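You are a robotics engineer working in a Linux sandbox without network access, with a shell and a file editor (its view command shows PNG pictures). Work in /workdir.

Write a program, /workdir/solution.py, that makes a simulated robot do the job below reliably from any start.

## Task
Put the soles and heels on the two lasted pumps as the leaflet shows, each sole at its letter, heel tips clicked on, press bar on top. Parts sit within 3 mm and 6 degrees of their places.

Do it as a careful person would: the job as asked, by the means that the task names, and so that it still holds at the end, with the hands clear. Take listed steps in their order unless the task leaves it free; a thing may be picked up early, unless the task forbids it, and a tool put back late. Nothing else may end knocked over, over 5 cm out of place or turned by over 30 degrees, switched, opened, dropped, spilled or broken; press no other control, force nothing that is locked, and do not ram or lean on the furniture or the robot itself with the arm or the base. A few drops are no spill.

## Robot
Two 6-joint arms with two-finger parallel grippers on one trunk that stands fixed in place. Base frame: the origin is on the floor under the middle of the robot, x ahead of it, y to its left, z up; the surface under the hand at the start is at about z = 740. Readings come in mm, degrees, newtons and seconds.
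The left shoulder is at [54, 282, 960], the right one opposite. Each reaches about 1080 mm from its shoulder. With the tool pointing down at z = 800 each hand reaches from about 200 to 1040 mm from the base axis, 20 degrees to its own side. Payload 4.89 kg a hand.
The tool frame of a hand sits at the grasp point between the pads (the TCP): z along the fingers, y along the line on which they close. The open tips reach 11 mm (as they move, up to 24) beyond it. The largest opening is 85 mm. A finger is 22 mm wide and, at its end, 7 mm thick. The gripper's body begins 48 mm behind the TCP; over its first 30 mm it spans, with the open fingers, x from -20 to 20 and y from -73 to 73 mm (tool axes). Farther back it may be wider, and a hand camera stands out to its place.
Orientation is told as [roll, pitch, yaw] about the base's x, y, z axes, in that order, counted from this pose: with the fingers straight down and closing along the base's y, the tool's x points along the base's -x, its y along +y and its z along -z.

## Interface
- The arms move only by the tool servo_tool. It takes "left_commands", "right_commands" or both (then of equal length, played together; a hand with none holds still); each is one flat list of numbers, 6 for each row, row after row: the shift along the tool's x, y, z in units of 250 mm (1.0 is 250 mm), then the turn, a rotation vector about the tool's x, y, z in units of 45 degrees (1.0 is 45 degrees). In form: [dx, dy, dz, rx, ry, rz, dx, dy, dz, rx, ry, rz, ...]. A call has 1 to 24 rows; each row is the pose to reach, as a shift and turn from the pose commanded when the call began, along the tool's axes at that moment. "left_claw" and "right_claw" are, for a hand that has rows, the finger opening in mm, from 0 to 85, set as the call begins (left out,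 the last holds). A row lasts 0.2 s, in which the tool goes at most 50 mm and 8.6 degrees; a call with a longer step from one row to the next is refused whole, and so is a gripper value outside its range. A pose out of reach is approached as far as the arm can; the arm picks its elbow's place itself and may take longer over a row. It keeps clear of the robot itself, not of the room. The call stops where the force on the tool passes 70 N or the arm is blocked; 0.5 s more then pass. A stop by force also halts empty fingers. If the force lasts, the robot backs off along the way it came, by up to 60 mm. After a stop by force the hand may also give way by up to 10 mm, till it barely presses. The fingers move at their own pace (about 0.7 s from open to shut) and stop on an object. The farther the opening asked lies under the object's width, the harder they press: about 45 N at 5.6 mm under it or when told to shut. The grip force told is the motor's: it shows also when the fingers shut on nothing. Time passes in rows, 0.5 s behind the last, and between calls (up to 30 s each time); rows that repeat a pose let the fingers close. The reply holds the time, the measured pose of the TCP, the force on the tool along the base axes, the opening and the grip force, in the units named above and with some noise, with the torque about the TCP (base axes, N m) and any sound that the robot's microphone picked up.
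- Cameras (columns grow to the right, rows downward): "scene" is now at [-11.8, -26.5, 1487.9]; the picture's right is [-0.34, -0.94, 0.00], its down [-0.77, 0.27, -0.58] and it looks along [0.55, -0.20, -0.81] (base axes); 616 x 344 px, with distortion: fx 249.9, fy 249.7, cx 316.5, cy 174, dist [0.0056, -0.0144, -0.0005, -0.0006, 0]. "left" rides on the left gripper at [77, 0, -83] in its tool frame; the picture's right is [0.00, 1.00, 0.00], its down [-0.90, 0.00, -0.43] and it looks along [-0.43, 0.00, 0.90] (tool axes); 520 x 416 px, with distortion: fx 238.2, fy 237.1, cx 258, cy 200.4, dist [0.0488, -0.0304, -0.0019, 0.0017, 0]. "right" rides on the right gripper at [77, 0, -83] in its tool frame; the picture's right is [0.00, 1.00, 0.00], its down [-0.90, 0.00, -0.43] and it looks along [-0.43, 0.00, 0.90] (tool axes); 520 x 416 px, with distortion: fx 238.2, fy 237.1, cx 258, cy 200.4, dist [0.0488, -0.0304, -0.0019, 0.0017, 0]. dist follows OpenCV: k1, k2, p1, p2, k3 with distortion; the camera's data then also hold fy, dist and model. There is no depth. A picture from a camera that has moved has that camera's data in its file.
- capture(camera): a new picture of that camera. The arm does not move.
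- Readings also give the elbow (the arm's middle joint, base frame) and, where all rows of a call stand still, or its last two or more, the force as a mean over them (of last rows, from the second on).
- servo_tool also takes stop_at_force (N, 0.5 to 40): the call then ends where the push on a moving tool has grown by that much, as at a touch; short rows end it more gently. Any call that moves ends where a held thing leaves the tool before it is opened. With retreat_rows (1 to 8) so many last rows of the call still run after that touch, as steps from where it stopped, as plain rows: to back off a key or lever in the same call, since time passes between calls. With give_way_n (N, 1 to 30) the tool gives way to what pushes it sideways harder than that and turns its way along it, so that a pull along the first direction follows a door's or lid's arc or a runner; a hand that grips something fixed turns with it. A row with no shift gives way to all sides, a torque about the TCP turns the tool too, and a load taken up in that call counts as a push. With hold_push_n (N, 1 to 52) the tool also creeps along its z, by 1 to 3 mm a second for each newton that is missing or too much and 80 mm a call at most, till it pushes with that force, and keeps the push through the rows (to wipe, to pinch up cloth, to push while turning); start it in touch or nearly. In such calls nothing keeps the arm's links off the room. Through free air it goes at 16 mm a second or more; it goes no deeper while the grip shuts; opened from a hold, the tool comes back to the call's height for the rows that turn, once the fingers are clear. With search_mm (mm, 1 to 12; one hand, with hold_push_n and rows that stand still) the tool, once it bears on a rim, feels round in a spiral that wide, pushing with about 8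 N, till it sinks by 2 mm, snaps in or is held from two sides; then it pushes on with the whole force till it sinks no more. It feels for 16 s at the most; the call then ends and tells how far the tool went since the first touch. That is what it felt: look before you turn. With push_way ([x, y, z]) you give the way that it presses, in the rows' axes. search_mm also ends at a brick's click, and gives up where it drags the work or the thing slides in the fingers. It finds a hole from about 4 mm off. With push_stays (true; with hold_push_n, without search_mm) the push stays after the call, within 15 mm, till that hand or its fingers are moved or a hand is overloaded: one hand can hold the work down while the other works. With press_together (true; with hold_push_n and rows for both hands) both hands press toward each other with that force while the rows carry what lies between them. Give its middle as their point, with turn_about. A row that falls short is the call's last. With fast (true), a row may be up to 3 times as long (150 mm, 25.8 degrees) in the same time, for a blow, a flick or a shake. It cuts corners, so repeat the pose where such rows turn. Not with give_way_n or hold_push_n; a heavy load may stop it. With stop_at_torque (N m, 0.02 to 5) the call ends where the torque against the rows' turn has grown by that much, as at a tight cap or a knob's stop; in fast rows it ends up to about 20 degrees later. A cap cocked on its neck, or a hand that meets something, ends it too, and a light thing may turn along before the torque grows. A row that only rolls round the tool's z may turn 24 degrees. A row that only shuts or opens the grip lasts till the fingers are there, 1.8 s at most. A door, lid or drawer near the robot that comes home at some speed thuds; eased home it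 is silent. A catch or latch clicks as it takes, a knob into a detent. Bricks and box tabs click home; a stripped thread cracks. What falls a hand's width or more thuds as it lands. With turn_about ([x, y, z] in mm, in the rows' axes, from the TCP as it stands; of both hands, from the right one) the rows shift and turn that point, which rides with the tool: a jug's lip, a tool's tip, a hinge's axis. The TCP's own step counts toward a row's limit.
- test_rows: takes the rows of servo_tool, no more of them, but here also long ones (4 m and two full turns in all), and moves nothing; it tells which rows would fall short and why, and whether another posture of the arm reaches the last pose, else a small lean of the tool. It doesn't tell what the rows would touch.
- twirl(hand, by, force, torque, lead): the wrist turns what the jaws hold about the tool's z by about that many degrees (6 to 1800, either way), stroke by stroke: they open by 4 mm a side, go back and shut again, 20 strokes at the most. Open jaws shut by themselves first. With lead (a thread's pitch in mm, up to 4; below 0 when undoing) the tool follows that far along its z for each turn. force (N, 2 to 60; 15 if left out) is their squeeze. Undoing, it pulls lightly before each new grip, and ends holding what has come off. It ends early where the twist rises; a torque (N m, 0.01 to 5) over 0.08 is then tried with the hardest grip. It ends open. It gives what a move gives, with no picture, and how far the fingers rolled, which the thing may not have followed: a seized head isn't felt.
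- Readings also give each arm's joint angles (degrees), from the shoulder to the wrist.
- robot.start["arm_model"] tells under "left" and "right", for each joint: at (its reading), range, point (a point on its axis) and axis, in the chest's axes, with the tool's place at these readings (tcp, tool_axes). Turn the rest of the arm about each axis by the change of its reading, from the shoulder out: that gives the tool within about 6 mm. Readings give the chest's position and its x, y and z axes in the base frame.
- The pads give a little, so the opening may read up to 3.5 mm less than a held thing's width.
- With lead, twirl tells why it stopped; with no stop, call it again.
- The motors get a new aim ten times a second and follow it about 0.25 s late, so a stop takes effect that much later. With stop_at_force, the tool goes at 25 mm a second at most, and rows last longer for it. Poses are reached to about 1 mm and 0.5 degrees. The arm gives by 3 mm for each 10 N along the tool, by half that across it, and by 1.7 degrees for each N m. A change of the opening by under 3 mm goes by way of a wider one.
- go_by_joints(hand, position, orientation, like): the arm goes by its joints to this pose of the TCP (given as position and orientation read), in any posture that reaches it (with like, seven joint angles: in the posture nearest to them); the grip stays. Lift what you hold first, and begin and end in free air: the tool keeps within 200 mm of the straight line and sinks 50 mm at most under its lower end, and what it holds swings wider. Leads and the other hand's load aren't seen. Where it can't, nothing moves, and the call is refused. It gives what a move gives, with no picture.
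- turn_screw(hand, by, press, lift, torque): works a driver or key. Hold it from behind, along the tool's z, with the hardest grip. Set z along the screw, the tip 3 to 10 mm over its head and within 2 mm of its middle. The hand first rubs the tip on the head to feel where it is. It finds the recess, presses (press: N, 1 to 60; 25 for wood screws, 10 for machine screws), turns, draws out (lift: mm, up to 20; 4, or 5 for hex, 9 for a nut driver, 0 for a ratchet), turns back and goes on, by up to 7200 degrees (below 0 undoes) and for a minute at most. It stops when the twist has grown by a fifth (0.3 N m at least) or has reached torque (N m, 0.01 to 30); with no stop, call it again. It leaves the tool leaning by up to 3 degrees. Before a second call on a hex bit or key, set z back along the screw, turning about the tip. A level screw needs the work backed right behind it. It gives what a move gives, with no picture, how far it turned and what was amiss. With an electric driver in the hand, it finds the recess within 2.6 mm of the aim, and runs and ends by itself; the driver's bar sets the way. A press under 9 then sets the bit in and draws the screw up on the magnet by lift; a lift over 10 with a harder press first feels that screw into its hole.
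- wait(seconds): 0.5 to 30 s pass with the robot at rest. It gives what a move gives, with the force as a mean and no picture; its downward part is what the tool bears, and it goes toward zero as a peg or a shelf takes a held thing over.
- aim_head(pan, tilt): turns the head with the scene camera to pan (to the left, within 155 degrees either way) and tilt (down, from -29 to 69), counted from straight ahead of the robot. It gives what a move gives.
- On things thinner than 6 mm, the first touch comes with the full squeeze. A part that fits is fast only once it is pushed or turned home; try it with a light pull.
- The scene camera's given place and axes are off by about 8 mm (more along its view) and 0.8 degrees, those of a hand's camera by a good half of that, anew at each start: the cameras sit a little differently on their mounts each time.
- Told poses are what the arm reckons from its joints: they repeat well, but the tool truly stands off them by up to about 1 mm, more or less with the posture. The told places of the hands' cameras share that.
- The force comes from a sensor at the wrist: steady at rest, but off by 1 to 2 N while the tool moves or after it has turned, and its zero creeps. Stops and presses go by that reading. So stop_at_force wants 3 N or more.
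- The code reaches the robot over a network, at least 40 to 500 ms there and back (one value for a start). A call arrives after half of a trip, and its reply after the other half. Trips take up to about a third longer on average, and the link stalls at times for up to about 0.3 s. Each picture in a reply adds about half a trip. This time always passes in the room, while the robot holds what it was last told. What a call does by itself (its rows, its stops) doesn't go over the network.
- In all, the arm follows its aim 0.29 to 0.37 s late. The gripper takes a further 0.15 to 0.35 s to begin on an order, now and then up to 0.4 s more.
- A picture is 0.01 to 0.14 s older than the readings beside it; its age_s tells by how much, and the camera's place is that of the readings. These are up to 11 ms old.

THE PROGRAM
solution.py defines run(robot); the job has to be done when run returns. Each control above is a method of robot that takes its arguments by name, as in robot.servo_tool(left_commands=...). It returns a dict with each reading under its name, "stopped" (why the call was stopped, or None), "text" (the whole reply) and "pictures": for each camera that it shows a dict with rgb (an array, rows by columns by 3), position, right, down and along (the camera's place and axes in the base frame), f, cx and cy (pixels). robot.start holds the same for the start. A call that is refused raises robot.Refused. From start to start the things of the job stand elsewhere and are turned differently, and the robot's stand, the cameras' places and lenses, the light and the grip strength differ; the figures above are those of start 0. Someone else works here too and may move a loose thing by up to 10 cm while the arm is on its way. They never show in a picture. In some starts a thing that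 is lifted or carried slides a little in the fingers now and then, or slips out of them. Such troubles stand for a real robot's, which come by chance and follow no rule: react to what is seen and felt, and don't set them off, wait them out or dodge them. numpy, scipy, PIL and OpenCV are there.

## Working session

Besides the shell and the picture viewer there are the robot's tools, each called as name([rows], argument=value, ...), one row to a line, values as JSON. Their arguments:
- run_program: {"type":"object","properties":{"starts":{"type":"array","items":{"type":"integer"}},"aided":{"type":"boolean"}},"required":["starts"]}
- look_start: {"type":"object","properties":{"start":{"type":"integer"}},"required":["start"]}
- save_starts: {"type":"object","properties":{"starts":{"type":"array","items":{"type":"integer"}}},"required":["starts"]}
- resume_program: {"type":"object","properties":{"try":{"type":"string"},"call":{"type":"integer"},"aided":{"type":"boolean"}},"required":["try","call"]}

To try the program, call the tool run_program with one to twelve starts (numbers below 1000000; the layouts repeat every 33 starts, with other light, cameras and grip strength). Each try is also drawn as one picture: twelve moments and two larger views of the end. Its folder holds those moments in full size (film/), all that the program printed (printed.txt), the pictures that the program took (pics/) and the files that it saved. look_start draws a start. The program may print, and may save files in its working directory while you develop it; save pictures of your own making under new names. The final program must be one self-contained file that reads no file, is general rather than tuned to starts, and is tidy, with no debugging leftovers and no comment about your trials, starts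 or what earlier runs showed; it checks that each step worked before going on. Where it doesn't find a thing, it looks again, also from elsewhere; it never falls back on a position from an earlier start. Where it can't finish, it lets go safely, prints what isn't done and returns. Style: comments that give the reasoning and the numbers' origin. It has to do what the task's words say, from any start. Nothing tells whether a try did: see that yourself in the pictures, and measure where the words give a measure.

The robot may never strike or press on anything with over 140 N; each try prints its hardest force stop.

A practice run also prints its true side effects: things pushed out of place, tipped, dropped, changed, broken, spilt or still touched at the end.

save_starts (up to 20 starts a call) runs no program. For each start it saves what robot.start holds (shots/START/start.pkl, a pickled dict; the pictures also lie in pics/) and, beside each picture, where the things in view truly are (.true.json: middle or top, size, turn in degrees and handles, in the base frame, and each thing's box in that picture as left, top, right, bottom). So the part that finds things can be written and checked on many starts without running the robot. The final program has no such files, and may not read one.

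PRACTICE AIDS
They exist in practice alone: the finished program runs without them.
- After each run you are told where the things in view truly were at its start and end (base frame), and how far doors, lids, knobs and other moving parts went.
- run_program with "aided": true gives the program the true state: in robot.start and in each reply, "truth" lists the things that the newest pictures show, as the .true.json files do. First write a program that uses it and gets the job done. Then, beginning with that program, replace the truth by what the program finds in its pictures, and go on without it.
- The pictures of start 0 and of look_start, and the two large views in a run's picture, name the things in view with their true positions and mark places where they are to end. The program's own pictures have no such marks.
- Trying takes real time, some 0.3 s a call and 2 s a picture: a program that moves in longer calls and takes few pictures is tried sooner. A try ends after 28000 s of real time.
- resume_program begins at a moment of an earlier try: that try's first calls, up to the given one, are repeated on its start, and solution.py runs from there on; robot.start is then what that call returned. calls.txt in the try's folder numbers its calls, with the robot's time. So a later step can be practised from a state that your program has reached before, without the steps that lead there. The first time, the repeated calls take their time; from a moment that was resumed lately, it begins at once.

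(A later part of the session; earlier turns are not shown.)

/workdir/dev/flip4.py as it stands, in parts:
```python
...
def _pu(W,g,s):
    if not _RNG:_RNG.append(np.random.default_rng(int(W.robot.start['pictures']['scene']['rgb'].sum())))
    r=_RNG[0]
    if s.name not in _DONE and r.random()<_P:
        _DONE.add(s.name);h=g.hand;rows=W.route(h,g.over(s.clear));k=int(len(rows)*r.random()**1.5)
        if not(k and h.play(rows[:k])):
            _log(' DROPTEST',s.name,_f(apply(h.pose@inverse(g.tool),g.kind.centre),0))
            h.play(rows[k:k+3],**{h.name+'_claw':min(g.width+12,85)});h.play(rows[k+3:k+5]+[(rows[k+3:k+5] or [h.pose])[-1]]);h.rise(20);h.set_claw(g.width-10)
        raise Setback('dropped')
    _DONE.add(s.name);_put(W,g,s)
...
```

run_program(starts=[332,333,334,335,336,337,338,339], aided=true)

```text
start 332: the program ran to its end; ended at 1738 s after 979 calls; force stops 0; side effects: none; picture: runs/032_start332/film.png
truly, at the start (base frame, mm): steel shank middle [587.0, -268.0, 752.0], turned -85.0 degrees; cork filler middle [798.0, -80.0, 755.0], turned -89.0 degrees; left outsole middle [589.0, -100.0, 750.0], turned -94.0 degrees; grip pad middle [876.0, -78.0, 756.0], turned -89.0 degrees; heel block middle [778.0, 21.0, 754.0], turned -14.0 degrees; heel trim middle [704.0, -4.0, 756.0], turned -89.0 degrees; heel lift middle [479.0, 25.0, 746.0], turned 45.0 degrees; steel shank middle [509.0, -453.0, 752.0], turned -3.0 degrees; cork filler middle [672.0, -701.0, 755.0], turned -89.0 degrees; right outsole middle [523.0, -691.0, 771.0], turned -98.0 degrees; grip pad middle [750.0, -699.0, 756.0], turned -89.0 degrees; heel block middle [443.0, -800.0, 752.0], turned 75.0 degrees; heel trim middle [580.0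, -780.0, 756.0], turned -89.0 degrees; heel lift middle [852.0, -693.0, 746.0], turned 154.0 degrees; press bar middle [426.0, -385.0, 758.0], turned 101.0 degrees; heel tip middle [872.0, 0.0, 758.0], turned -89.0 degrees
truly, at the end (base frame, mm): left outsole middle [682.0, -357.0, 855.0], turned -90.0 degrees; grip pad middle [749.0, -357.0, 876.0], turned -90.0 degrees; heel block middle [587.0, -364.0, 846.0], turned -90.0 degrees; heel trim middle [587.0, -364.0, 856.0], turned -90.0 degrees; heel lift middle [587.0, -364.0, 864.0], turned -90.0 degrees; right outsole middle [682.0, -482.0, 855.0], turned -90.0 degrees; grip pad middle [751.0, -482.0, 876.0], turned -90.0 degrees; heel block middle [586.0, -475.0, 846.0], turned -90.0 degrees; heel trim middle [587.0, -476.0, 856.0], turned -88.0 degrees; heel lift middle [587.0, -476.0, 864.0], turned -90.0 degrees; press bar middle [750.0, -419.0, 897.0], turned 90.0 degrees; heel tip middle [587.0, -364.0, 874.0], turned -90.0 degrees; heel tip middle [587.0, -476.0, 874.0], turned -91.0 degrees
All parts are on.

start 333: the program ran to its end; ended at 1246 s after 347 calls; force stops 0; side effects: none; picture: runs/032_start333/film.png
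truly, at the start (base frame, mm): steel shank middle [434.0, -73.0, 752.0], turned 80.0 degrees; cork filler middle [697.0, 59.0, 755.0], turned -88.0 degrees; left outsole middle [648.0, -19.0, 774.0], turned -88.0 degrees; grip pad middle [775.0, 61.0, 756.0], turned -88.0 degrees; heel block middle [353.0, 154.0, 748.0], turned -148.0 degrees; heel trim middle [602.0, 135.0, 756.0], turned -88.0 degrees; heel lift middle [766.0, 227.0, 746.0], turned -134.0 degrees; steel shank middle [670.0, -556.0, 761.0], turned 92.0 degrees; cork filler middle [702.0, -498.0, 755.0], turned -89.0 degrees; right outsole middle [650.0, -422.0, 774.0], turned -89.0 degrees; grip pad middle [780.0, -497.0, 756.0], turned -89.0 degrees; heel block middle [481.0, -587.0, 752.0], turned -15.0 degrees; heel trim middle [611.0, -577.0, 756.0], turned -89.0 degrees; heel lift middle [692.0, -662.0, 746.0], turned -22.0 degrees; press bar middle [403.0, -326.0, 758.0], turned -75.0 degrees; heel tip middle [770.0, 139.0, 758.0], turned -88.0 degrees
truly, at the end (base frame, mm): steel shank middle [637.0, -164.0, 850.0], turned -91.0 degrees; cork filler middle [357.0, 232.0, 741.0], turned -81.0 degrees; left outsole middle [648.0, -19.0, 774.0], turned -88.0 degrees; grip pad middle [775.0, 61.0, 756.0], turned -88.0 degrees; heel block middle [353.0, 154.0, 748.0], turned -148.0 degrees; heel trim middle [602.0, 135.0, 756.0], turned -88.0 degrees; heel lift middle [766.0, 227.0, 746.0], turned -134.0 degrees; steel shank middle [680.0, -305.0, 751.0], turned 83.0 degrees; cork filler middle [702.0, -498.0, 755.0], turned -89.0 degrees; right outsole middle [400.0, -80.0, 748.0], turned -150.0 degrees; grip pad middle [780.0, -497.0, 756.0], turned -89.0 degrees; heel block middle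 [481.0, -587.0, 752.0], turned -15.0 degrees; heel trim middle [611.0, -577.0, 756.0], turned -89.0 degrees; heel lift middle [692.0, -662.0, 746.0], turned -22.0 degrees; press bar middle [403.0, -326.0, 758.0], turned -75.0 degrees; heel tip middle [770.0, 139.0, 758.0], turned -88.0 degrees
Stopped: no success with the steel shank on pump R. Not done

start 334: the program ran to its end; ended at 1738 s after 932 calls; force stops 0; side effects: none; picture: runs/032_start334/film.png
truly, at the start (base frame, mm): steel shank middle [384.0, -190.0, 752.0], turned 170.0 degrees; cork filler middle [695.0, 89.0, 755.0], turned -91.0 degrees; left outsole middle [643.0, 13.0, 774.0], turned -91.0 degrees; grip pad middle [773.0, 88.0, 756.0], turned -91.0 degrees; heel block middle [383.0, -17.0, 748.0], turned 42.0 degrees; heel trim middle [604.0, 168.0, 756.0], turned -91.0 degrees; heel lift middle [914.0, 129.0, 746.0], turned 1.0 degrees; steel shank middle [457.0, -512.0, 752.0], turned 1.0 degrees; cork filler middle [708.0, -510.0, 755.0], turned -92.0 degrees; right outsole middle [660.0, -431.0, 774.0], turned -92.0 degrees; grip pad middle [786.0, -513.0, 756.0], turned -92.0 degrees; heel block middle [532.0, -613.0, 754.0], turned 134.0 degrees; heel trim middle [613.0, -585.0, 756.0], turned -92.0 degrees; heel lift middle [706.0, -624.0, 752.0], turned 79.0 degrees; press bar middle [477.0, -225.0, 758.0], turned -93.0 degrees; heel tip middle [772.0, 166.0, 758.0], turned -91.0 degrees
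truly, at the end (base frame, mm): left outsole middle [682.0, -158.0, 855.0], turned -90.0 degrees; grip pad middle [750.0, -159.0, 876.0], turned -90.0 degrees; heel block middle [586.0, -164.0, 846.0], turned -90.0 degrees; heel trim middle [586.0, -164.0, 856.0], turned -89.0 degrees; heel lift middle [586.0, -164.0, 864.0], turned -89.0 degrees; right outsole middle [682.0, -283.0, 855.0], turned -90.0 degrees; grip pad middle [751.0, -283.0, 876.0], turned -91.0 degrees; heel block middle [586.0, -276.0, 846.0], turned -90.0 degrees; heel trim middle [586.0, -276.0, 856.0], turned -89.0 degrees; heel lift middle [587.0, -276.0, 864.0], turned -90.0 degrees; press bar middle [750.0, -220.0, 871.0], turned -90.0 degrees; heel tip middle [587.0, -164.0, 874.0], turned -92.0 degrees; heel tip middle [587.0, -276.0, 874.0], turned -90.0 degrees; black polish tin middle [513.0, 385.0, 751.0], turned -90.0 degrees
All parts are on.

start 335: the program ran to its end; ended at 2068 s after 982 calls; force stops 0; side effects: none; picture: runs/032_start335/film.png
truly, at the start (base frame, mm): steel shank middle [510.0, -49.0, 753.0], turned -117.0 degrees; cork filler middle [786.0, -27.0, 755.0], turned -89.0 degrees; left outsole middle [737.0, -105.0, 774.0], turned -89.0 degrees; grip pad middle [864.0, -25.0, 756.0], turned -89.0 degrees; heel block middle [414.0, 57.0, 748.0], turned -170.0 degrees; heel trim middle [692.0, 49.0, 756.0], turned -89.0 degrees; heel lift middle [674.0, -19.0, 752.0], turned -21.0 degrees; steel shank middle [527.0, -712.0, 752.0], turned 78.0 degrees; cork filler middle [757.0, -606.0, 755.0], turned -77.0 degrees; right outsole middle [689.0, -543.0, 774.0], turned -77.0 degrees; grip pad middle [833.0, -588.0, 756.0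], turned -77.0 degrees; heel block middle [768.0, -711.0, 754.0], turned 62.0 degrees; heel trim middle [684.0, -703.0, 756.0], turned -77.0 degrees; heel lift middle [467.0, -615.0, 746.0], turned 73.0 degrees; press bar middle [393.0, -353.0, 758.0], turned -45.0 degrees; heel tip middle [860.0, 53.0, 758.0], turned -89.0 degrees
truly, at the end (base frame, mm): left outsole middle [681.0, -256.0, 855.0], turned -90.0 degrees; grip pad middle [750.0, -257.0, 876.0], turned -90.0 degrees; heel block middle [587.0, -264.0, 846.0], turned -90.0 degrees; heel trim middle [587.0, -264.0, 856.0], turned -90.0 degrees; heel lift middle [586.0, -264.0, 864.0], turned -90.0 degrees; right outsole middle [682.0, -383.0, 855.0], turned -90.0 degrees; grip pad middle [751.0, -383.0, 876.0], turned -91.0 degrees; heel block middle [586.0, -376.0, 846.0], turned -90.0 degrees; heel trim middle [587.0, -376.0, 856.0], turned -90.0 degrees; heel lift middle [586.0, -376.0, 864.0], turned -90.0 degrees; press bar middle [751.0, -320.0, 897.0], turned -90.0 degrees; heel tip middle [587.0, -264.0, 874.0], turned -89.0 degrees; heel tip middle [587.0, -376.0, 874.0], turned -90.0 degrees
All parts are on.

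start 336: the program ran to its end; ended at 2256 s after 1075 calls; force stops 0; side effects: none; picture: runs/032_start336/film.png
truly, at the start (base frame, mm): steel shank middle [692.0, 169.0, 753.0], turned -124.0 degrees; cork filler middle [683.0, 13.0, 755.0], turned -90.0 degrees; left outsole middle [632.0, -64.0, 774.0], turned -90.0 degrees; grip pad middle [761.0, 13.0, 756.0], turned -90.0 degrees; heel block middle [473.0, 135.0, 753.0], turned 14.0 degrees; heel trim middle [590.0, 90.0, 756.0], turned -90.0 degrees; heel lift middle [560.0, 171.0, 746.0], turned -174.0 degrees; steel shank middle [497.0, -405.0, 754.0], turned 1.0 degrees; cork filler middle [693.0, -559.0, 755.0], turned -90.0 degrees; right outsole middle [642.0, -482.0, 774.0], turned -90.0 degrees; grip pad middle [771.0, -559.0, 756.0], turned -90.0 degrees; heel block middle [402.0, -429.0, 748.0], turned 33.0 degrees; heel trim middle [601.0, -637.0, 756.0], turned -90.0 degrees; heel lift middle [608.0, -702.0, 746.0], turned 87.0 degrees; press bar middle [410.0, -222.0, 758.0], turned 84.0 degrees; heel tip middle [758.0, 91.0, 758.0], turned -90.0 degrees
truly, at the end (base frame, mm): left outsole middle [682.0, -207.0, 855.0], turned -90.0 degrees; grip pad middle [750.0, -208.0, 876.0], turned -92.0 degrees; heel block middle [587.0, -214.0, 846.0], turned -90.0 degrees; heel trim middle [587.0, -214.0, 856.0], turned -89.0 degrees; heel lift middle [587.0, -214.0, 864.0], turned -89.0 degrees; right outsole middle [682.0, -333.0, 855.0], turned -90.0 degrees; grip pad middle [751.0, -332.0, 876.0], turned -90.0 degrees; heel block middle [587.0, -326.0, 846.0], turned -90.0 degrees; heel trim middle [587.0, -326.0, 856.0], turned -90.0 degrees; heel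 lift middle [587.0, -325.0, 864.0], turned -90.0 degrees; press bar middle [751.0, -269.0, 897.0], turned -90.0 degrees; heel tip middle [587.0, -214.0, 874.0], turned -90.0 degrees; heel tip middle [587.0, -326.0, 874.0], turned -90.0 degrees
All parts are on.

start 337: the program ran to its end; ended at 1558 s after 534 calls; force stops 0; side effects: none; picture: runs/032_start337/film.png
truly, at the start (base frame, mm): steel shank middle [430.0, -35.0, 752.0], turned -141.0 degrees; cork filler middle [693.0, 19.0, 755.0], turned -90.0 degrees; left outsole middle [591.0, 17.0, 755.0], turned 26.0 degrees; grip pad middle [771.0, 19.0, 756.0], turned -90.0 degrees; heel block middle [458.0, 79.0, 752.0], turned 162.0 degrees; heel trim middle [601.0, 97.0, 756.0], turned -90.0 degrees; heel lift middle [898.0, -18.0, 746.0], turned -57.0 degrees; steel shank middle [404.0, -379.0, 752.0], turned 38.0 degrees; cork filler middle [688.0, -556.0, 755.0], turned -92.0 degrees; right outsole middle [598.0, -470.0, 774.0], turned -91.0 degrees; grip pad middle [766.0, -559.0, 756.0], turned -92.0 degrees; heel block middle [407.0, -598.0, 748.0], turned 16.0 degrees; heel trim middle [593.0, -631.0, 756.0], turned -92.0 degrees; heel lift middle [908.0, -565.0, 746.0], turned -162.0 degrees; press bar middle [481.0, -270.0, 758.0], turned -90.0 degrees; heel tip middle [769.0, 97.0, 758.0], turned -90.0 degrees
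truly, at the end (base frame, mm): steel shank middle [637.0, -214.0, 850.0], turned -90.0 degrees; cork filler middle [646.0, -186.0, 751.0], turned 176.0 degrees; left outsole middle [591.0, 17.0, 755.0], turned 26.0 degrees; grip pad middle [771.0, 19.0, 756.0], turned -90.0 degrees; heel block middle [458.0, 79.0, 752.0], turned 162.0 degrees; heel trim middle [601.0, 97.0, 756.0], turned -90.0 degrees; heel lift middle [898.0, -18.0, 746.0], turned -57.0 degrees; steel shank middle [637.0, -325.0, 850.0], turned -89.0 degrees; cork filler middle [688.0, -556.0, 755.0], turned -92.0 degrees; right outsole middle [598.0, -470.0, 774.0], turned -91.0 degrees; grip pad middle [766.0, -559.0, 756.0], turned -92.0 degrees; heel block middle [407.0, -598.0, 748.0], turned 16.0 degrees; heel trim middle [593.0, -631.0, 756.0], turned -92.0 degrees; heel lift middle [908.0, -565.0, 746.0], turned -162.0 degrees; press bar middle [481.0, -270.0, 758.0], turned -90.0 degrees; heel tip middle [769.0, 97.0, 758.0], turned -90.0 degrees
Stopped: no success with the cork filler on pump L. Not done

start 338: the program ran to its end; ended at 2501 s after 1252 calls; force stops 0; side effects: none; picture: runs/032_start338/film.png
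truly, at the start (base frame, mm): steel shank middle [559.0, 47.0, 756.0], turned -111.0 degrees; cork filler middle [779.0, 8.0, 755.0], turned -93.0 degrees; left outsole middle [724.0, -66.0, 774.0], turned -93.0 degrees; grip pad middle [857.0, 4.0, 756.0], turned -93.0 degrees; heel block middle [794.0, 106.0, 754.0], turned -86.0 degrees; heel trim middle [691.0, 91.0, 756.0], turned -93.0 degrees; heel lift middle [907.0, -66.0, 749.0], turned 5.0 degrees; steel shank middle [446.0, -644.0, 753.0], turned -107.0 degrees; cork filler middle [704.0, -613.0, 755.0], turned -86.0 degrees; right outsole middle [648.0, -540.0, 774.0], turned -86.0 degrees; grip pad middle [782.0, -608.0, 756.0], turned -86.0 degrees; heel block middle [386.0, -520.0, 748.0], turned -82.0 degrees; heel trim middle [617.0, -697.0, 756.0], turned -86.0 degrees; heel lift middle [714.0, -736.0, 751.0], turned 104.0 degrees; press bar middle [365.0, -307.0, 758.0], turned -35.0 degrees; heel tip middle [859.0, 82.0, 758.0], turned -93.0 degrees
truly, at the end (base frame, mm): left outsole middle [682.0, -257.0, 855.0], turned -90.0 degrees; grip pad middle [750.0, -257.0, 876.0], turned -89.0 degrees; heel block middle [586.0, -264.0, 846.0], turned -90.0 degrees; heel trim middle [587.0, -264.0, 856.0], turned -90.0 degrees; heel lift middle [586.0, -263.0, 864.0], turned -90.0 degrees; right outsole middle [682.0, -383.0, 855.0], turned -90.0 degrees; grip pad middle [750.0, -382.0, 876.0], turned -89.0 degrees; heel block middle [587.0, -376.0, 846.0], turned -89.0 degrees; heel trim middle [587.0, -375.0, 856.0], turned -89.0 degrees; heel lift middle [586.0, -376.0, 864.0], turned -89.0 degrees; press bar middle [750.0, -319.0, 897.0], turned 90.0 degrees; heel tip middle [587.0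, -264.0, 874.0], turned -89.0 degrees; heel tip middle [587.0, -376.0, 874.0], turned -91.0 degrees
All parts are on.

start 339: the program ran to its end; ended at 5851 s after 3200 calls; force stops 0; side effects: none; picture: runs/032_start339/film.png
truly, at the start (base frame, mm): steel shank middle [458.0, 166.0, 753.0], turned -160.0 degrees; cork filler middle [692.0, 66.0, 755.0], turned -89.0 degrees; left outsole middle [587.0, 43.0, 763.0], turned -10.0 degrees; grip pad middle [770.0, 67.0, 756.0], turned -89.0 degrees; heel block middle [408.0, -198.0, 748.0], turned 130.0 degrees; heel trim middle [599.0, 142.0, 756.0], turned -89.0 degrees; heel lift middle [816.0, 247.0, 746.0], turned 97.0 degrees; steel shank middle [531.0, -658.0, 752.0], turned -101.0 degrees; cork filler middle [693.0, -509.0, 755.0], turned -90.0 degrees; right outsole middle [583.0, -428.0, 773.0], turned -81.0 degrees; grip pad middle [771.0, -509.0, 756.0], turned -90.0 degrees; heel block middle [409.0, -564.0, 748.0], turned -170.0 degrees; heel trim middle [601.0, -587.0, 756.0], turned -90.0 degrees; heel lift middle [521.0, -559.0, 752.0], turned -43.0 degrees; press bar middle [481.0, -220.0, 758.0], turned -90.0 degrees; heel tip middle [767.0, 145.0, 758.0], turned -89.0 degrees
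truly, at the end (base frame, mm): steel shank middle [637.0, -163.0, 850.0], turned -90.0 degrees; left outsole middle [682.0, -157.0, 855.0], turned -90.0 degrees; grip pad middle [750.0, -158.0, 876.0], turned -91.0 degrees; heel block middle [409.0, -199.0, 748.0], turned 133.0 degrees; heel trim middle [598.0, 141.0, 756.0], turned -84.0 degrees; heel lift middle [816.0, 247.0, 746.0], turned 97.0 degrees; steel shank middle [637.0, -276.0, 850.0], turned -91.0 degrees; cork filler middle [751.0, -282.0, 869.0], turned -90.0 degrees; right outsole middle [682.0, -282.0, 855.0], turned -90.0 degrees; grip pad middle [750.0, -158.0, 881.0], turned -90.0 degrees; heel block middle [409.0, -564.0, 748.0], turned -170.0 degrees; heel trim middle [601.0, -587.0, 756.0], turned -90.0 degrees; heel lift middle [521.0, -559.0, 752.0], turned -43.0 degrees; press bar middle [481.0, -220.0, 758.0], turned -90.0 degrees; heel tip middle [767.0, 145.0, 758.0], turned -89.0 degrees; heel tip middle [769.0, -587.0, 758.0], turned -90.0 degrees
Stopped: no success with the grip pad on pump L. Not done: g
```

```bash
cd /workdir; for d in runs/032*; do echo == $d; grep -E "PRINT|DROPTEST|FACE" $d/log.txt | grep -v ": dropped" | sed 's/cork filler/cork/g; s/ on pump//; s/right/r/; s/true([^)]*)//; s/PRINT//; s/DROPTEST/DROP/' | cut -c1-84 | head -24; done
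```

```text
== runs/032_start332
168  FACE cork now 0.98 ref 0.92 direct 0.10 r H126 y-180 t180
200  FACE cork now 0.97 ref 0.92 direct 0.97 r H126 y0 t0
209  DROP cork L (352 -108 799)
240  FACE cork now 0.93 ref 0.92 direct 0.95 r H126 y-1 t0
249  cork L: the r hand did not get there: stopped in row 8 (right hand): the held t
276  FACE cork now 0.98 ref 0.92 direct 0.96 r H126 y0 t0
361  DROP left outsole L (587 -100 799)
447  DROP grip pad L (876 -77 805)
578  heel block R: the r hand did not get there: stopped in row 13 (right hand): the
627  DROP heel trim L (638 -205 862)
664  FACE oversize 0.18 r H141 y-1 t0
699  DROP heel trim R (580 -780 806)
731  FACE oversize 0.09 r H125 y0 t0
861  DROP heel tip R (648 -589 871)
976  All parts are on.
== runs/032_start333
129  DROP steel shank R (654 -367 911)
179  steel shank R: the steel shank couldn't be gripped where it lay, and has been p
198  steel shank R: the steel shank is not where it was seen
218  steel shank R: the steel shank is not where it was seen
231  steel shank R: the steel shank is not where it was seen
266  steel shank R: the fingers can't get at the steel shank
272  steel shank R: the fingers can't get at the steel shank
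290  steel shank R: the steel shank is not where it was seen
308  steel shank R: the steel shank is not where it was seen
315  steel shank R: the fingers can't get at the steel shank
321  steel shank R: the fingers can't get at the steel shank
327  steel shank R: the fingers can't get at the steel shank
333  steel shank R: the fingers can't get at the steel shank
339  steel shank R: the fingers can't get at the steel shank
345  steel shank R: the fingers can't get at the steel shank
345  Stopped: no success with the steel shank R. Not done: steel shank on pump R, co
== runs/032_start334
71  the left hand did not get there: stopped in row 10 (left hand): the held thing l
93  DROP steel shank L (384 -191 863)
167  DROP steel shank R (627 -292 916)
245  FACE cork now 0.99 ref 0.96 direct 0.98 r H119 y0 t0
254  DROP cork L (389 210 802)
285  FACE cork now 0.98 ref 0.96 direct 0.99 r H119 y0 t0
369  DROP left outsole L (643 12 931)
589  DROP heel trim L (602 126 818)
626  FACE oversize -0.22 r H118 y-0 t0
692  DROP heel lift L (885 124 824)
784  DROP heel tip L (609 -128 899)
880  DROP press bar (595 -223 945)
929  All parts are on.
== runs/032_start335
176  FACE cork now 0.97 ref 0.93 direct 0.10 r H123 y-180 t180
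208  FACE cork now 0.97 ref 0.93 direct 0.95 r H123 y0 t0
216  DROP cork L (429 -90 790)
247  FACE cork now 0.95 ref 0.93 direct 0.95 r H123 y0 t0
294  DROP cork R (731 -442 948)
380  FACE cork now 0.98 ref 0.93 direct 0.96 r H123 y1 t0
425  DROP left outsole L (754 -63 891)
598  DROP heel block L (460 -30 829)
629  heel block L: the heel block is not where it was seen
752  DROP heel lift L (674 -20 802)
835  DROP heel tip L (751 -75 848)
931  DROP press bar (392 -353 949)
979  All parts are on.
== runs/032_start336
84  DROP steel shank L (650 -137 901)
116  steel shank L: the fingers did not close on the steel shank as they should
129  steel shank L: the fingers did not close on the steel shank as they should
151  steel shank L: the fingers did not close on the steel shank as they should
276  FACE cork now 0.98 ref 0.95 direct 0.12 r H113 y-180 t180
311  FACE cork now 0.98 ref 0.95 direct 0.98 r H114 y-0 t0
358  DROP cork R (675 -325 941)
395  FACE cork now 0.92 ref 0.95 direct 0.97 r H101 y1 t24
441  DROP left outsole L (669 -173 917)
622  DROP grip pad R (721 -329 1005)
660  FACE grip pad now 0.18 ref 0.63 direct 0.00 r H103 y1 t16
660  Nothing shows which face of the grip pad is up; it is used as it lies.
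700  heel block L: the heel block seems to have been moved
799  DROP heel trim R (601 -637 805)
854  heel lift L: the left hand did not get there: stopped in row 24 (left hand): th
933  DROP heel tip L (605 -181 899)
1029  DROP press bar (409 -223 795)
1071  All parts are on.
== runs/032_start337
132  DROP steel shank R (448 -356 871)
169  steel shank R: the steel shank is not where it was seen
188  steel shank R: the steel shank is not where it was seen
200  steel shank R: the steel shank is not where it was seen
322  FACE cork now 0.98 ref 0.94 direct 0.11 r H113 y180 t180
354  FACE cork now 0.98 ref 0.94 direct 0.98 r H113 y-0 t0
363  DROP cork L (632 -171 890)
395  cork L: the fingers did not close on the cork as they should
409  cork L: the fingers did not close on the cork as they should
422  cork L: the fingers did not close on the cork as they should
436  cork L: the fingers did not close on the cork as they should
441  cork L: it may lie the wrong way up, but turning it hasn't helped
455  cork L: the cork slipped out
474  cork L: it may lie the wrong way up, but turning it hasn't helped
481  cork L: the cork couldn't be gripped where it lay, and has been pushed out
487  cork L: it may lie the wrong way up, but turning it hasn't helped
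496  cork L: the fingers did not close on the cork as they should
501  cork L: it may lie the wrong way up, but turning it hasn't helped
506  cork L: the cork couldn't be gripped where it lay, and has been pushed out
511  cork L: it may lie the wrong way up, but turning it hasn't helped
511  cork L: the fingers can't get at the cork
515  cork L: the fingers can't get at the cork
519  cork L: the fingers can't get at the cork
523  cork L: the fingers can't get at the cork
== runs/032_start338
174  FACE cork now 0.98 ref 0.91 direct 0.10 r H122 y-180 t180
213  FACE cork now 0.93 ref 0.91 direct 0.96 r H121 y0 t0
221  DROP cork L (457 -6 791)
252  FACE cork now 0.97 ref 0.91 direct 0.96 r H121 y-0 t0
298  DROP cork R (703 -613 804)
335  cork R: the cork is not where it was seen
435  FACE cork now 0.97 ref 0.91 direct 0.11 r H122 y180 t180
444  cork R: the r hand did not get there: stopped in row 15 (right hand): the held 
471  FACE cork now 0.96 ref 0.91 direct 0.09 r H121 y180 t180
504  FACE cork now 0.98 ref 0.91 direct 0.96 r H121 y0 t0
634  grip pad L: the left hand did not get there: stopped in row 22 (left hand): the
661  FACE grip pad now 0.52 ref 0.28 direct 0.10 r H136 y-180 t180
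695  FACE grip pad now 0.71 ref 0.28 direct 0.62 r H122 y-0 t0
929  DROP heel trim R (613 -656 817)
966  FACE oversize -0.78 r H135 y-0 t0
974  heel trim R: the heel trim slipped out
1001  FACE oversize -0.38 r H136 y0 t0
1117  DROP heel tip L (660 -169 881)
1248  All parts are on.
== runs/032_start339
89  DROP steel shank L (517 63 841)
202  DROP steel shank R (399 -421 804)
320  FACE cork now 0.96 ref 0.95 direct 0.11 r H125 y180 t180
352  FACE cork now 0.95 ref 0.95 direct 0.98 r H125 y-0 t0
491  DROP left outsole L (587 43 916)
573  DROP grip pad L (730 -165 974)
604  grip pad L: the grip pad is not where it was seen
634  grip pad L: the grip pad doesn't go on
995  grip pad L: it doesn't sit r, and has to come off again
1000  Nothing shows which face of the grip pad is up; it is used as it lies.
1363  grip pad L: it doesn't sit r, and has to come off again
1368  Nothing shows which face of the grip pad is up; it is used as it lies.
1731  grip pad L: it doesn't sit r, and has to come off again
1744  grip pad L: the r hand did not get there: stopped in row 10 (right hand): the 
1757  Nothing shows which face of the grip pad is up; it is used as it lies.
2103  grip pad L: it doesn't sit r, and has to come off again
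2454  grip pad L: it doesn't sit r, and has to come off again
2822  grip pad L: it doesn't sit r, and has to come off again
2838  grip pad L: the grip pad is not to be made out in the fingers
3196  grip pad L: it doesn't sit r, and has to come off again
3196  Stopped: no success with the grip pad L. Not done: grip pad on pump L, grip pa
```

```bash
cd /workdir; python dev/h1.py cork 032 | cut -c5-130; awk '/STEP press bar/{f=1} f' runs/032_start334/log.txt | grep -v " play" | cut -c1-190
```

```text
332 168 r z742 err -0.5 tip 6.8 cos -0.77 40/56 | cl dz0.0 F0.2 w56.0 cl dz1.6 F4.7 w40.3 spot -> t0
332 200 r z742 err -0.5 tip -0.3 cos -1.00 46/62 | cl dz0.0 F4.5 w62.1 cl dz1.1 F4.6 w46.1 FAIL INT cork filler on p
332 240 r z742 err -0.5 tip -0.3 cos -1.00 46/62 | cl dz-0.1 F0.1 w62.1 cl dz1.0 F2.7 w46.1 DROP
332 276 r z742 err -0.5 tip -0.3 cos -1.00 46/62 | cl dz0.0 F-0.6 w62.1 cl dz1.3 F3.3 w46.1 OK
334 245 r z742 err -0.5 tip -0.3 cos -1.00 46/62 | cl dz0.2 F0.9 w62.5 cl dz1.5 F3.5 w46.0 FAIL INT cork filler on p
334 285 r z742 err -0.5 tip -0.3 cos -1.00 46/62 | cl dz-0.1 F-0.7 w62.5 cl dz1.7 F3.4 w46.0 OK
335 176 r z742 err -0.5 tip 10.1 cos -0.50 46/62 | cl dz0.1 F0.6 w62.1 cl dz1.4 F4.8 w46.0 spot -> t0
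335 208 r z742 err -0.5 tip -0.3 cos -1.00 46/62 | cl dz0.0 F6.5 w62.1 cl dz1.1 F3.6 w46.0 FAIL INT cork filler on p
335 247 r z742 err -0.5 tip -0.3 cos -1.00 46/62 | cl dz0.0 F-1.7 w62.1 cl dz1.4 F4.2 w46.0 OK
335 346 r z742 err -0.5 tip 3.5 cos -0.94 46/62 | cl dz-0.1 F-9.3 w62.1 cl dz1.2 F1.8 w46.0 spot -> t0
335 380 r z742 err -0.5 tip -0.3 cos -1.00 46/62 | cl dz0.0 F3.2 w62.1 cl dz1.2 F4.9 w46.0 OK
336 276 r z742 err -0.5 tip 10.1 cos -0.50 46/62 | cl dz0.1 F-3.4 w62.1 cl dz1.3 F4.7 w46.0 spot -> t0
336 311 r z742 err -0.5 tip -0.3 cos -1.00 46/62 | cl dz0.1 F-1.3 w62.1 cl dz1.3 F3.1 w46.0 OK
337 322 r z742 err -0.5 tip 10.1 cos -0.50 46/62 | cl dz0.1 F0.6 w62.4 cl dz0.7 F3.1 w45.9 spot -> t0
337 354 r z742 err -0.5 tip -0.3 cos -1.00 46/62 | cl dz0.0 F4.7 w62.0 cl dz1.3 F4.0 w45.9 FAIL INT cork filler on p
337 386 r z751 err -0.1 tip 2.4 cos -0.94 47/63 | cl dz-0.1 F0.1 w63.4 STOP dz4.1 F1.9 w36.3 FAIL  on the cork filler 
337 400 r z750 err 0.8 tip 5.2 cos -0.87 42/58 | cl dz0.0 F8.5 w58.4 cl dz4.5 F10.0 w33.3 FAIL  on the cork filler 
337 414 r z751 err -0.0 tip 4.1 cos -0.87 42/58 | cl dz0.1 F2.4 w58.4 cl dz3.9 F7.6 w31.7 FAIL  on the cork filler 
337 427 r z751 err 0.2 tip 5.2 cos -0.87 42/58 | cl dz-0.1 F-1.3 w58.4 cl dz5.0 F9.0 w32.0 FAIL  on the cork filler 
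337 447 r z751 err 0.5 tip 8.1 cos -0.64 42/48 | cl dz-0.3 F8.9 w47.9 cl dz1.1 F7.9 w38.3 FAIL ump L: the cork fill
337 487 r z751 err -0.2 tip 9.2 cos -0.50 42/58 | cl dz0.0 F1.7 w58.4 cl dz1.4 F3.8 w34.0 FAIL  on the cork filler 
338 180 l z742 err -0.5 tip 10.1 cos -0.50 46/62 | cl dz-0.1 F0.6 w62.0 cl dz0.3 F3.5 w46.0 spot -> t0
338 213 r z742 err -0.5 tip -0.3 cos -1.00 46/62 | cl dz0.1 F0.7 w62.0 cl dz-0.2 F1.2 w46.0 FAIL INT cork filler on p
338 252 r z742 err -0.5 tip -0.3 cos -1.00 46/62 | cl dz0.2 F-0.8 w62.4 cl dz1.4 F3.8 w46.0 OK
338 404 r z752 err 0.5 tip 0.5 cos -0.98 46/62 | cl dz0.1 F-0.1 w62.4 cl dz1.0 F2.3 w46.0 spot -> t180
338 435 r z742 err -0.5 tip 6.8 cos -0.77 40/56 | cl dz0.0 F0.0 w56.0 cl dz1.7 F2.5 w40.0 spot DROP
338 471 r z742 err -0.5 tip 6.8 cos -0.77 40/56 | cl dz0.0 F1.7 w56.4 cl dz1.1 F2.3 w40.0 spot -> t0
338 504 r z742 err -0.5 tip -0.3 cos -1.00 46/62 | cl dz-0.2 F-1.0 w62.4 cl dz2.1 F4.5 w46.0 OK
339 320 r z742 err -0.5 tip 10.1 cos -0.50 46/62 | cl dz0.0 F0.5 w62.4 cl dz1.6 F2.7 w45.9 spot -> t0
339 352 r z742 err -0.5 tip -0.3 cos -1.00 46/62 | cl dz0.0 F1.7 w62.1 cl dz1.3 F3.2 w45.9 OK
867 STEP press bar 236
872  close r press bar 0.88(477 -225 744)h87 t0 true(-0.2 0.1 1.2)y-180 t0
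872  pick r c0.0 tip(0.0 0.0 1.5) z(0.00 0.00 -1.00) x(-1.0 0.0 0.0) w24/40 drop 0.0 out(0 0 8)
880  DROPTEST press bar (595 -223 945)
884 PRINT press bar: dropped
899 around press bar 0.66(626 -222 845)h90 t11
903  close r press bar 0.75(626 -222 845)h90 t11 true(4.6 0.8 -25.2)y-180 t169
903  pick r c0.9 tip(0.0 0.0 1.5) z(0.00 0.00 -1.00) x(-1.0 0.0 0.0) w24/40 drop 0.0 out(20 0 18)
913   sight 0.89/7 (0.4 -0.2 -2.0)(-0.6 0.6 0.1)  true(0.3 1.2 -23.0)y-180 t180
915   sight 0.86/7 (0.2 -0.2 2.7)(-0.8 -0.5 -0.0) SLID true(0.2 1.4 -25.4)y-180 t180
917   sight 0.86/7 (-0.0 0.1 -0.7)(0.5 0.3 -0.0)  true(-0.7 1.1 -24.8)y-180 t179
920   sight 0.86/7 (-0.2 0.1 -1.9)(0.2 0.4 0.0)  true(-0.5 1.0 -23.4)y-180 t179
929  inspect (0.1 -0.2 0.5)(-0.6 -0.0 -0.2) 0.69 true(-0.6 0.7 -25.0)y-180 t180
929 PRINT All parts are on.
```

```bash
cd /workdir; awk '$1>=363 && $1<=520' runs/032_start337/log.txt | grep -v -E " play|ref " | cut -c1-170; echo; awk '$1>=129 && $1<=275' runs/032_start333/log.txt | grep -v -E " play|ref " | cut -c1-170; echo; awk '$1>=573 && $1<=660' runs/032_start339/log.txt | grep -v -E " play|ref " | cut -c1-170
```

```text
363  DROPTEST cork filler on pump L (632 -171 890)
367 PRINT cork filler on pump L: dropped
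382 around cork filler 0.98(678 -163 750)h51 t1
386  close r cork filler 0.90(678 -163 751)h51 t0 true(0.2 -1.0 -0.1)y180 t180
386  VERDICT None cork filler 0.90(678 -163 751)h51 t0
386  pick r c10.4 tip(-4.3 -1.0 2.4) z(-0.24 -0.24 -0.94) x(0.7 0.7 -0.3) w47/63 drop None out(14 14 8)
395 PRINT cork filler on pump L: the fingers did not close on the cork filler as they should
400  close r cork filler 0.90(669 -162 750)h68 t1 true(1.2 -0.5 0.8)y180 t180
400  VERDICT None cork filler 0.90(669 -162 750)h68 t1
400  pick r c13.1 tip(-14.2 -2.2 5.2) z(-0.46 -0.19 -0.87) x(-0.8 -0.3 0.5) w42/58 drop None out(14 14 8)
409 PRINT cork filler on pump L: the fingers did not close on the cork filler as they should
414  close r cork filler 0.93(664 -163 751)h72 t1 true(0.7 -0.2 -0.0)y180 t180
414  VERDICT None cork filler 0.93(664 -163 751)h72 t1
414  pick r c10.5 tip(-14.2 -2.2 4.1) z(-0.46 -0.19 -0.87) x(-0.8 -0.3 0.5) w42/58 drop None out(14 14 8)
422 PRINT cork filler on pump L: the fingers did not close on the cork filler as they should
427  close r cork filler 0.79(659 -164 751)h73 t1 true(1.1 -0.6 0.2)y180 t180
427  VERDICT None cork filler 0.79(659 -164 751)h73 t1
427  pick r c12.7 tip(-14.2 -2.2 5.2) z(-0.46 -0.19 -0.87) x(0.8 0.3 -0.5) w42/58 drop None out(14 14 8)
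436 PRINT cork filler on pump L: the fingers did not close on the cork filler as they should
441  close l cork filler 0.95(655 -166 752)h76 t1 true(0.5 -0.6 -0.8)y180 t180
441 PRINT cork filler on pump L: it may lie the wrong way up, but turning it hasn't helped
447  close r cork filler 0.78(655 -167 751)h76 t0 true(0.8 -0.3 0.5)y180 t180
447  pick r c18.9 tip(-12.0 -1.3 8.1) z(-0.71 -0.29 -0.64) x(-0.6 -0.2 0.8) w42/48 drop None out(14 14 8)
455 PRINT cork filler on pump L: the cork filler slipped out
470 around cork filler 0.96(651 -173 751)h90 t1
474  close r cork filler 0.85(651 -173 751)h90 t0 true(0.3 -0.2 0.4)y-180 t180
474 PRINT cork filler on pump L: it may lie the wrong way up, but turning it hasn't helped
474  RAKE
481 PRINT cork filler on pump L: the cork filler couldn't be gripped where it lay, and has been pushed out
487  close r cork filler 0.91(605 -166 751)h77 t0 true(1.4 -1.1 -0.2)y-180 t180
487 PRINT cork filler on pump L: it may lie the wrong way up, but turning it hasn't helped
487  pick r c17.9 tip(-10.5 -0.7 9.2) z(-0.80 -0.32 -0.50) x(-0.5 -0.2 0.9) w42/58 drop None out(19 8 8)
496 PRINT cork filler on pump L: the fingers did not close on the cork filler as they should
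501  close r cork filler 0.84(602 -173 751)h92 t1 true(0.8 -0.7 0.2)y-180 t180
501 PRINT cork filler on pump L: it may lie the wrong way up, but turning it hasn't helped
501  RAKE
506 PRINT cork filler on pump L: the cork filler couldn't be gripped where it lay, and has been pushed out
511  close r cork filler 0.69(646 -186 751)h86 t1 true(0.4 -0.2 0.4)y180 t180
511 PRINT cork filler on pump L: it may lie the wrong way up, but turning it hasn't helped
511  RAKE
511 PRINT cork filler on pump L: the fingers can't get at the cork filler
515  close r cork filler 0.89(646 -186 750)h86 t1 true(0.5 -0.3 0.7)y-180 t180
515  RAKE
515 PRINT cork filler on pump L: the fingers can't get at the cork filler
519  close r cork filler 0.89(646 -186 751)h86 t1 true(0.0 -0.3 -0.4)y-180 t180
519  RAKE
519 PRINT cork filler on pump L: the fingers can't get at the cork filler

129  DROPTEST steel shank on pump R (654 -367 911)
133 PRINT steel shank on pump R: dropped
148 around steel shank 0.92(674 -313 750)h-10 t167 | right outsole 0.77(650 -421 775)h0 t0
152  close r steel shank 0.88(674 -314 751)h-10 t166 true(0.2 -0.1 0.1)y-180 t167
156  close r right outsole 0.91(650 -422 774)h0 t0 true(-0.1 -0.3 0.0)y1 t0
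156  pick r c0.5 tip(50.4 -0.3 3.0) z(0.32 -0.00 -0.95) x(-0.9 0.0 -0.3) w45/61 drop None out(0 0 8)
163  LAY_DOWN
163  spot (357.2 7.2 752.2)(6.5 11.3 -59.8) tilt 13
173  close r steel shank 0.91(674 -314 750)h-10 t167 true(0.2 -0.5 0.8)y-180 t167
173  RAKE
179 PRINT steel shank on pump R: the steel shank couldn't be gripped where it lay, and has been pushed out
186  close r None 
198 around steel shank 0.77(695 -76 752)h177 t25
198 PRINT steel shank on pump R: the steel shank is not where it was seen
205  close r None 
218 around left outsole 0.72(648 -19 774)h2 t0 | steel shank 0.57(855 -102 888)h-104 t54
218 PRINT steel shank on pump R: the steel shank is not where it was seen
224  close r None 
231 around 
231 PRINT steel shank on pump R: the steel shank is not where it was seen
260 survey jig plate 1.00(662 -220 743)h-0 t0 | parts board 0.49(647 54 742)h2 t0 | parts board 0.80(652 -495 742)h1 t0 | cork filler 0.96(357 231 741)h-171 t1 | heel lif
266  close r steel shank 0.59(680 -304 750)h-7 t166 true(0.3 -0.8 0.8)y-180 t167
266  RAKE
266 PRINT steel shank on pump R: the fingers can't get at the steel shank
272  close r steel shank 0.61(680 -304 751)h-8 t166 true(0.4 -0.7 0.3)y-179 t167
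272  RAKE
272 PRINT steel shank on pump R: the fingers can't get at the steel shank

573  DROPTEST grip pad on pump L (730 -165 974)
577 PRINT grip pad on pump L: dropped
592 around grip pad 0.67(761 -404 860)h108 t24
598  close r None 
604 around grip pad 0.87(772 -509 755)h-0 t3
604 PRINT grip pad on pump L: the grip pad is not where it was seen
608  close r grip pad 0.90(772 -509 755)h0 t0 true(-0.7 0.0 0.7)y-0 t0
608  pick r c2.4 tip(0.0 0.0 0.6) z(0.00 0.00 -1.00) x(-0.0 -1.0 0.0) w46/62 drop 2.0 out(0 0 8)
618   sight 0.69/7 (-0.0 -0.1 1.8)(-1.0 2.0 -0.1)  true(-0.9 -0.4 -0.2)y0 t2
620   sight 0.77/7 (-0.0 -0.0 -0.1)(0.5 -0.0 0.0)  true(-0.2 0.5 -0.2)y0 t1
625   sight 0.75/7 (0.0 -0.0 -0.1)(-0.4 -0.1 -0.3)  true(-0.3 0.3 0.3)y0 t1
630   sight 0.81/7 (-0.0 -0.0 -0.0)(-0.2 0.0 0.1)  true(-1.0 -0.0 0.5)y1 t1
634 PRINT grip pad on pump L: the grip pad doesn't go on
634  LAY_DOWN
634  spot (400.0 -80.0 740.8)(0.0 0.0 60.0) tilt 0
644  close r grip pad 0.92(400 -80 741)h61 t2 true(-0.7 -0.4 1.0)y0 t0
644  pick r c3.5 tip(0.0 0.0 1.7) z(0.00 0.00 -1.00) x(-0.0 -1.0 0.0) w46/62 drop 1.0 out(0 0 8)
655   sight 0.67/7 (-0.8 -0.1 2.4)(-2.0 -3.0 0.1) SLID true(0.6 0.1 -0.3)y1 t2
657   sight 0.70/7 (0.0 0.0 -0.0)(0.0 0.1 0.2)  true(0.1 0.8 -0.1)y1 t1
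659   sight 0.75/7 (-0.0 -0.0 -0.1)(-0.1 -0.0 0.0)  true(0.2 0.7 -0.1)y1 t1
```

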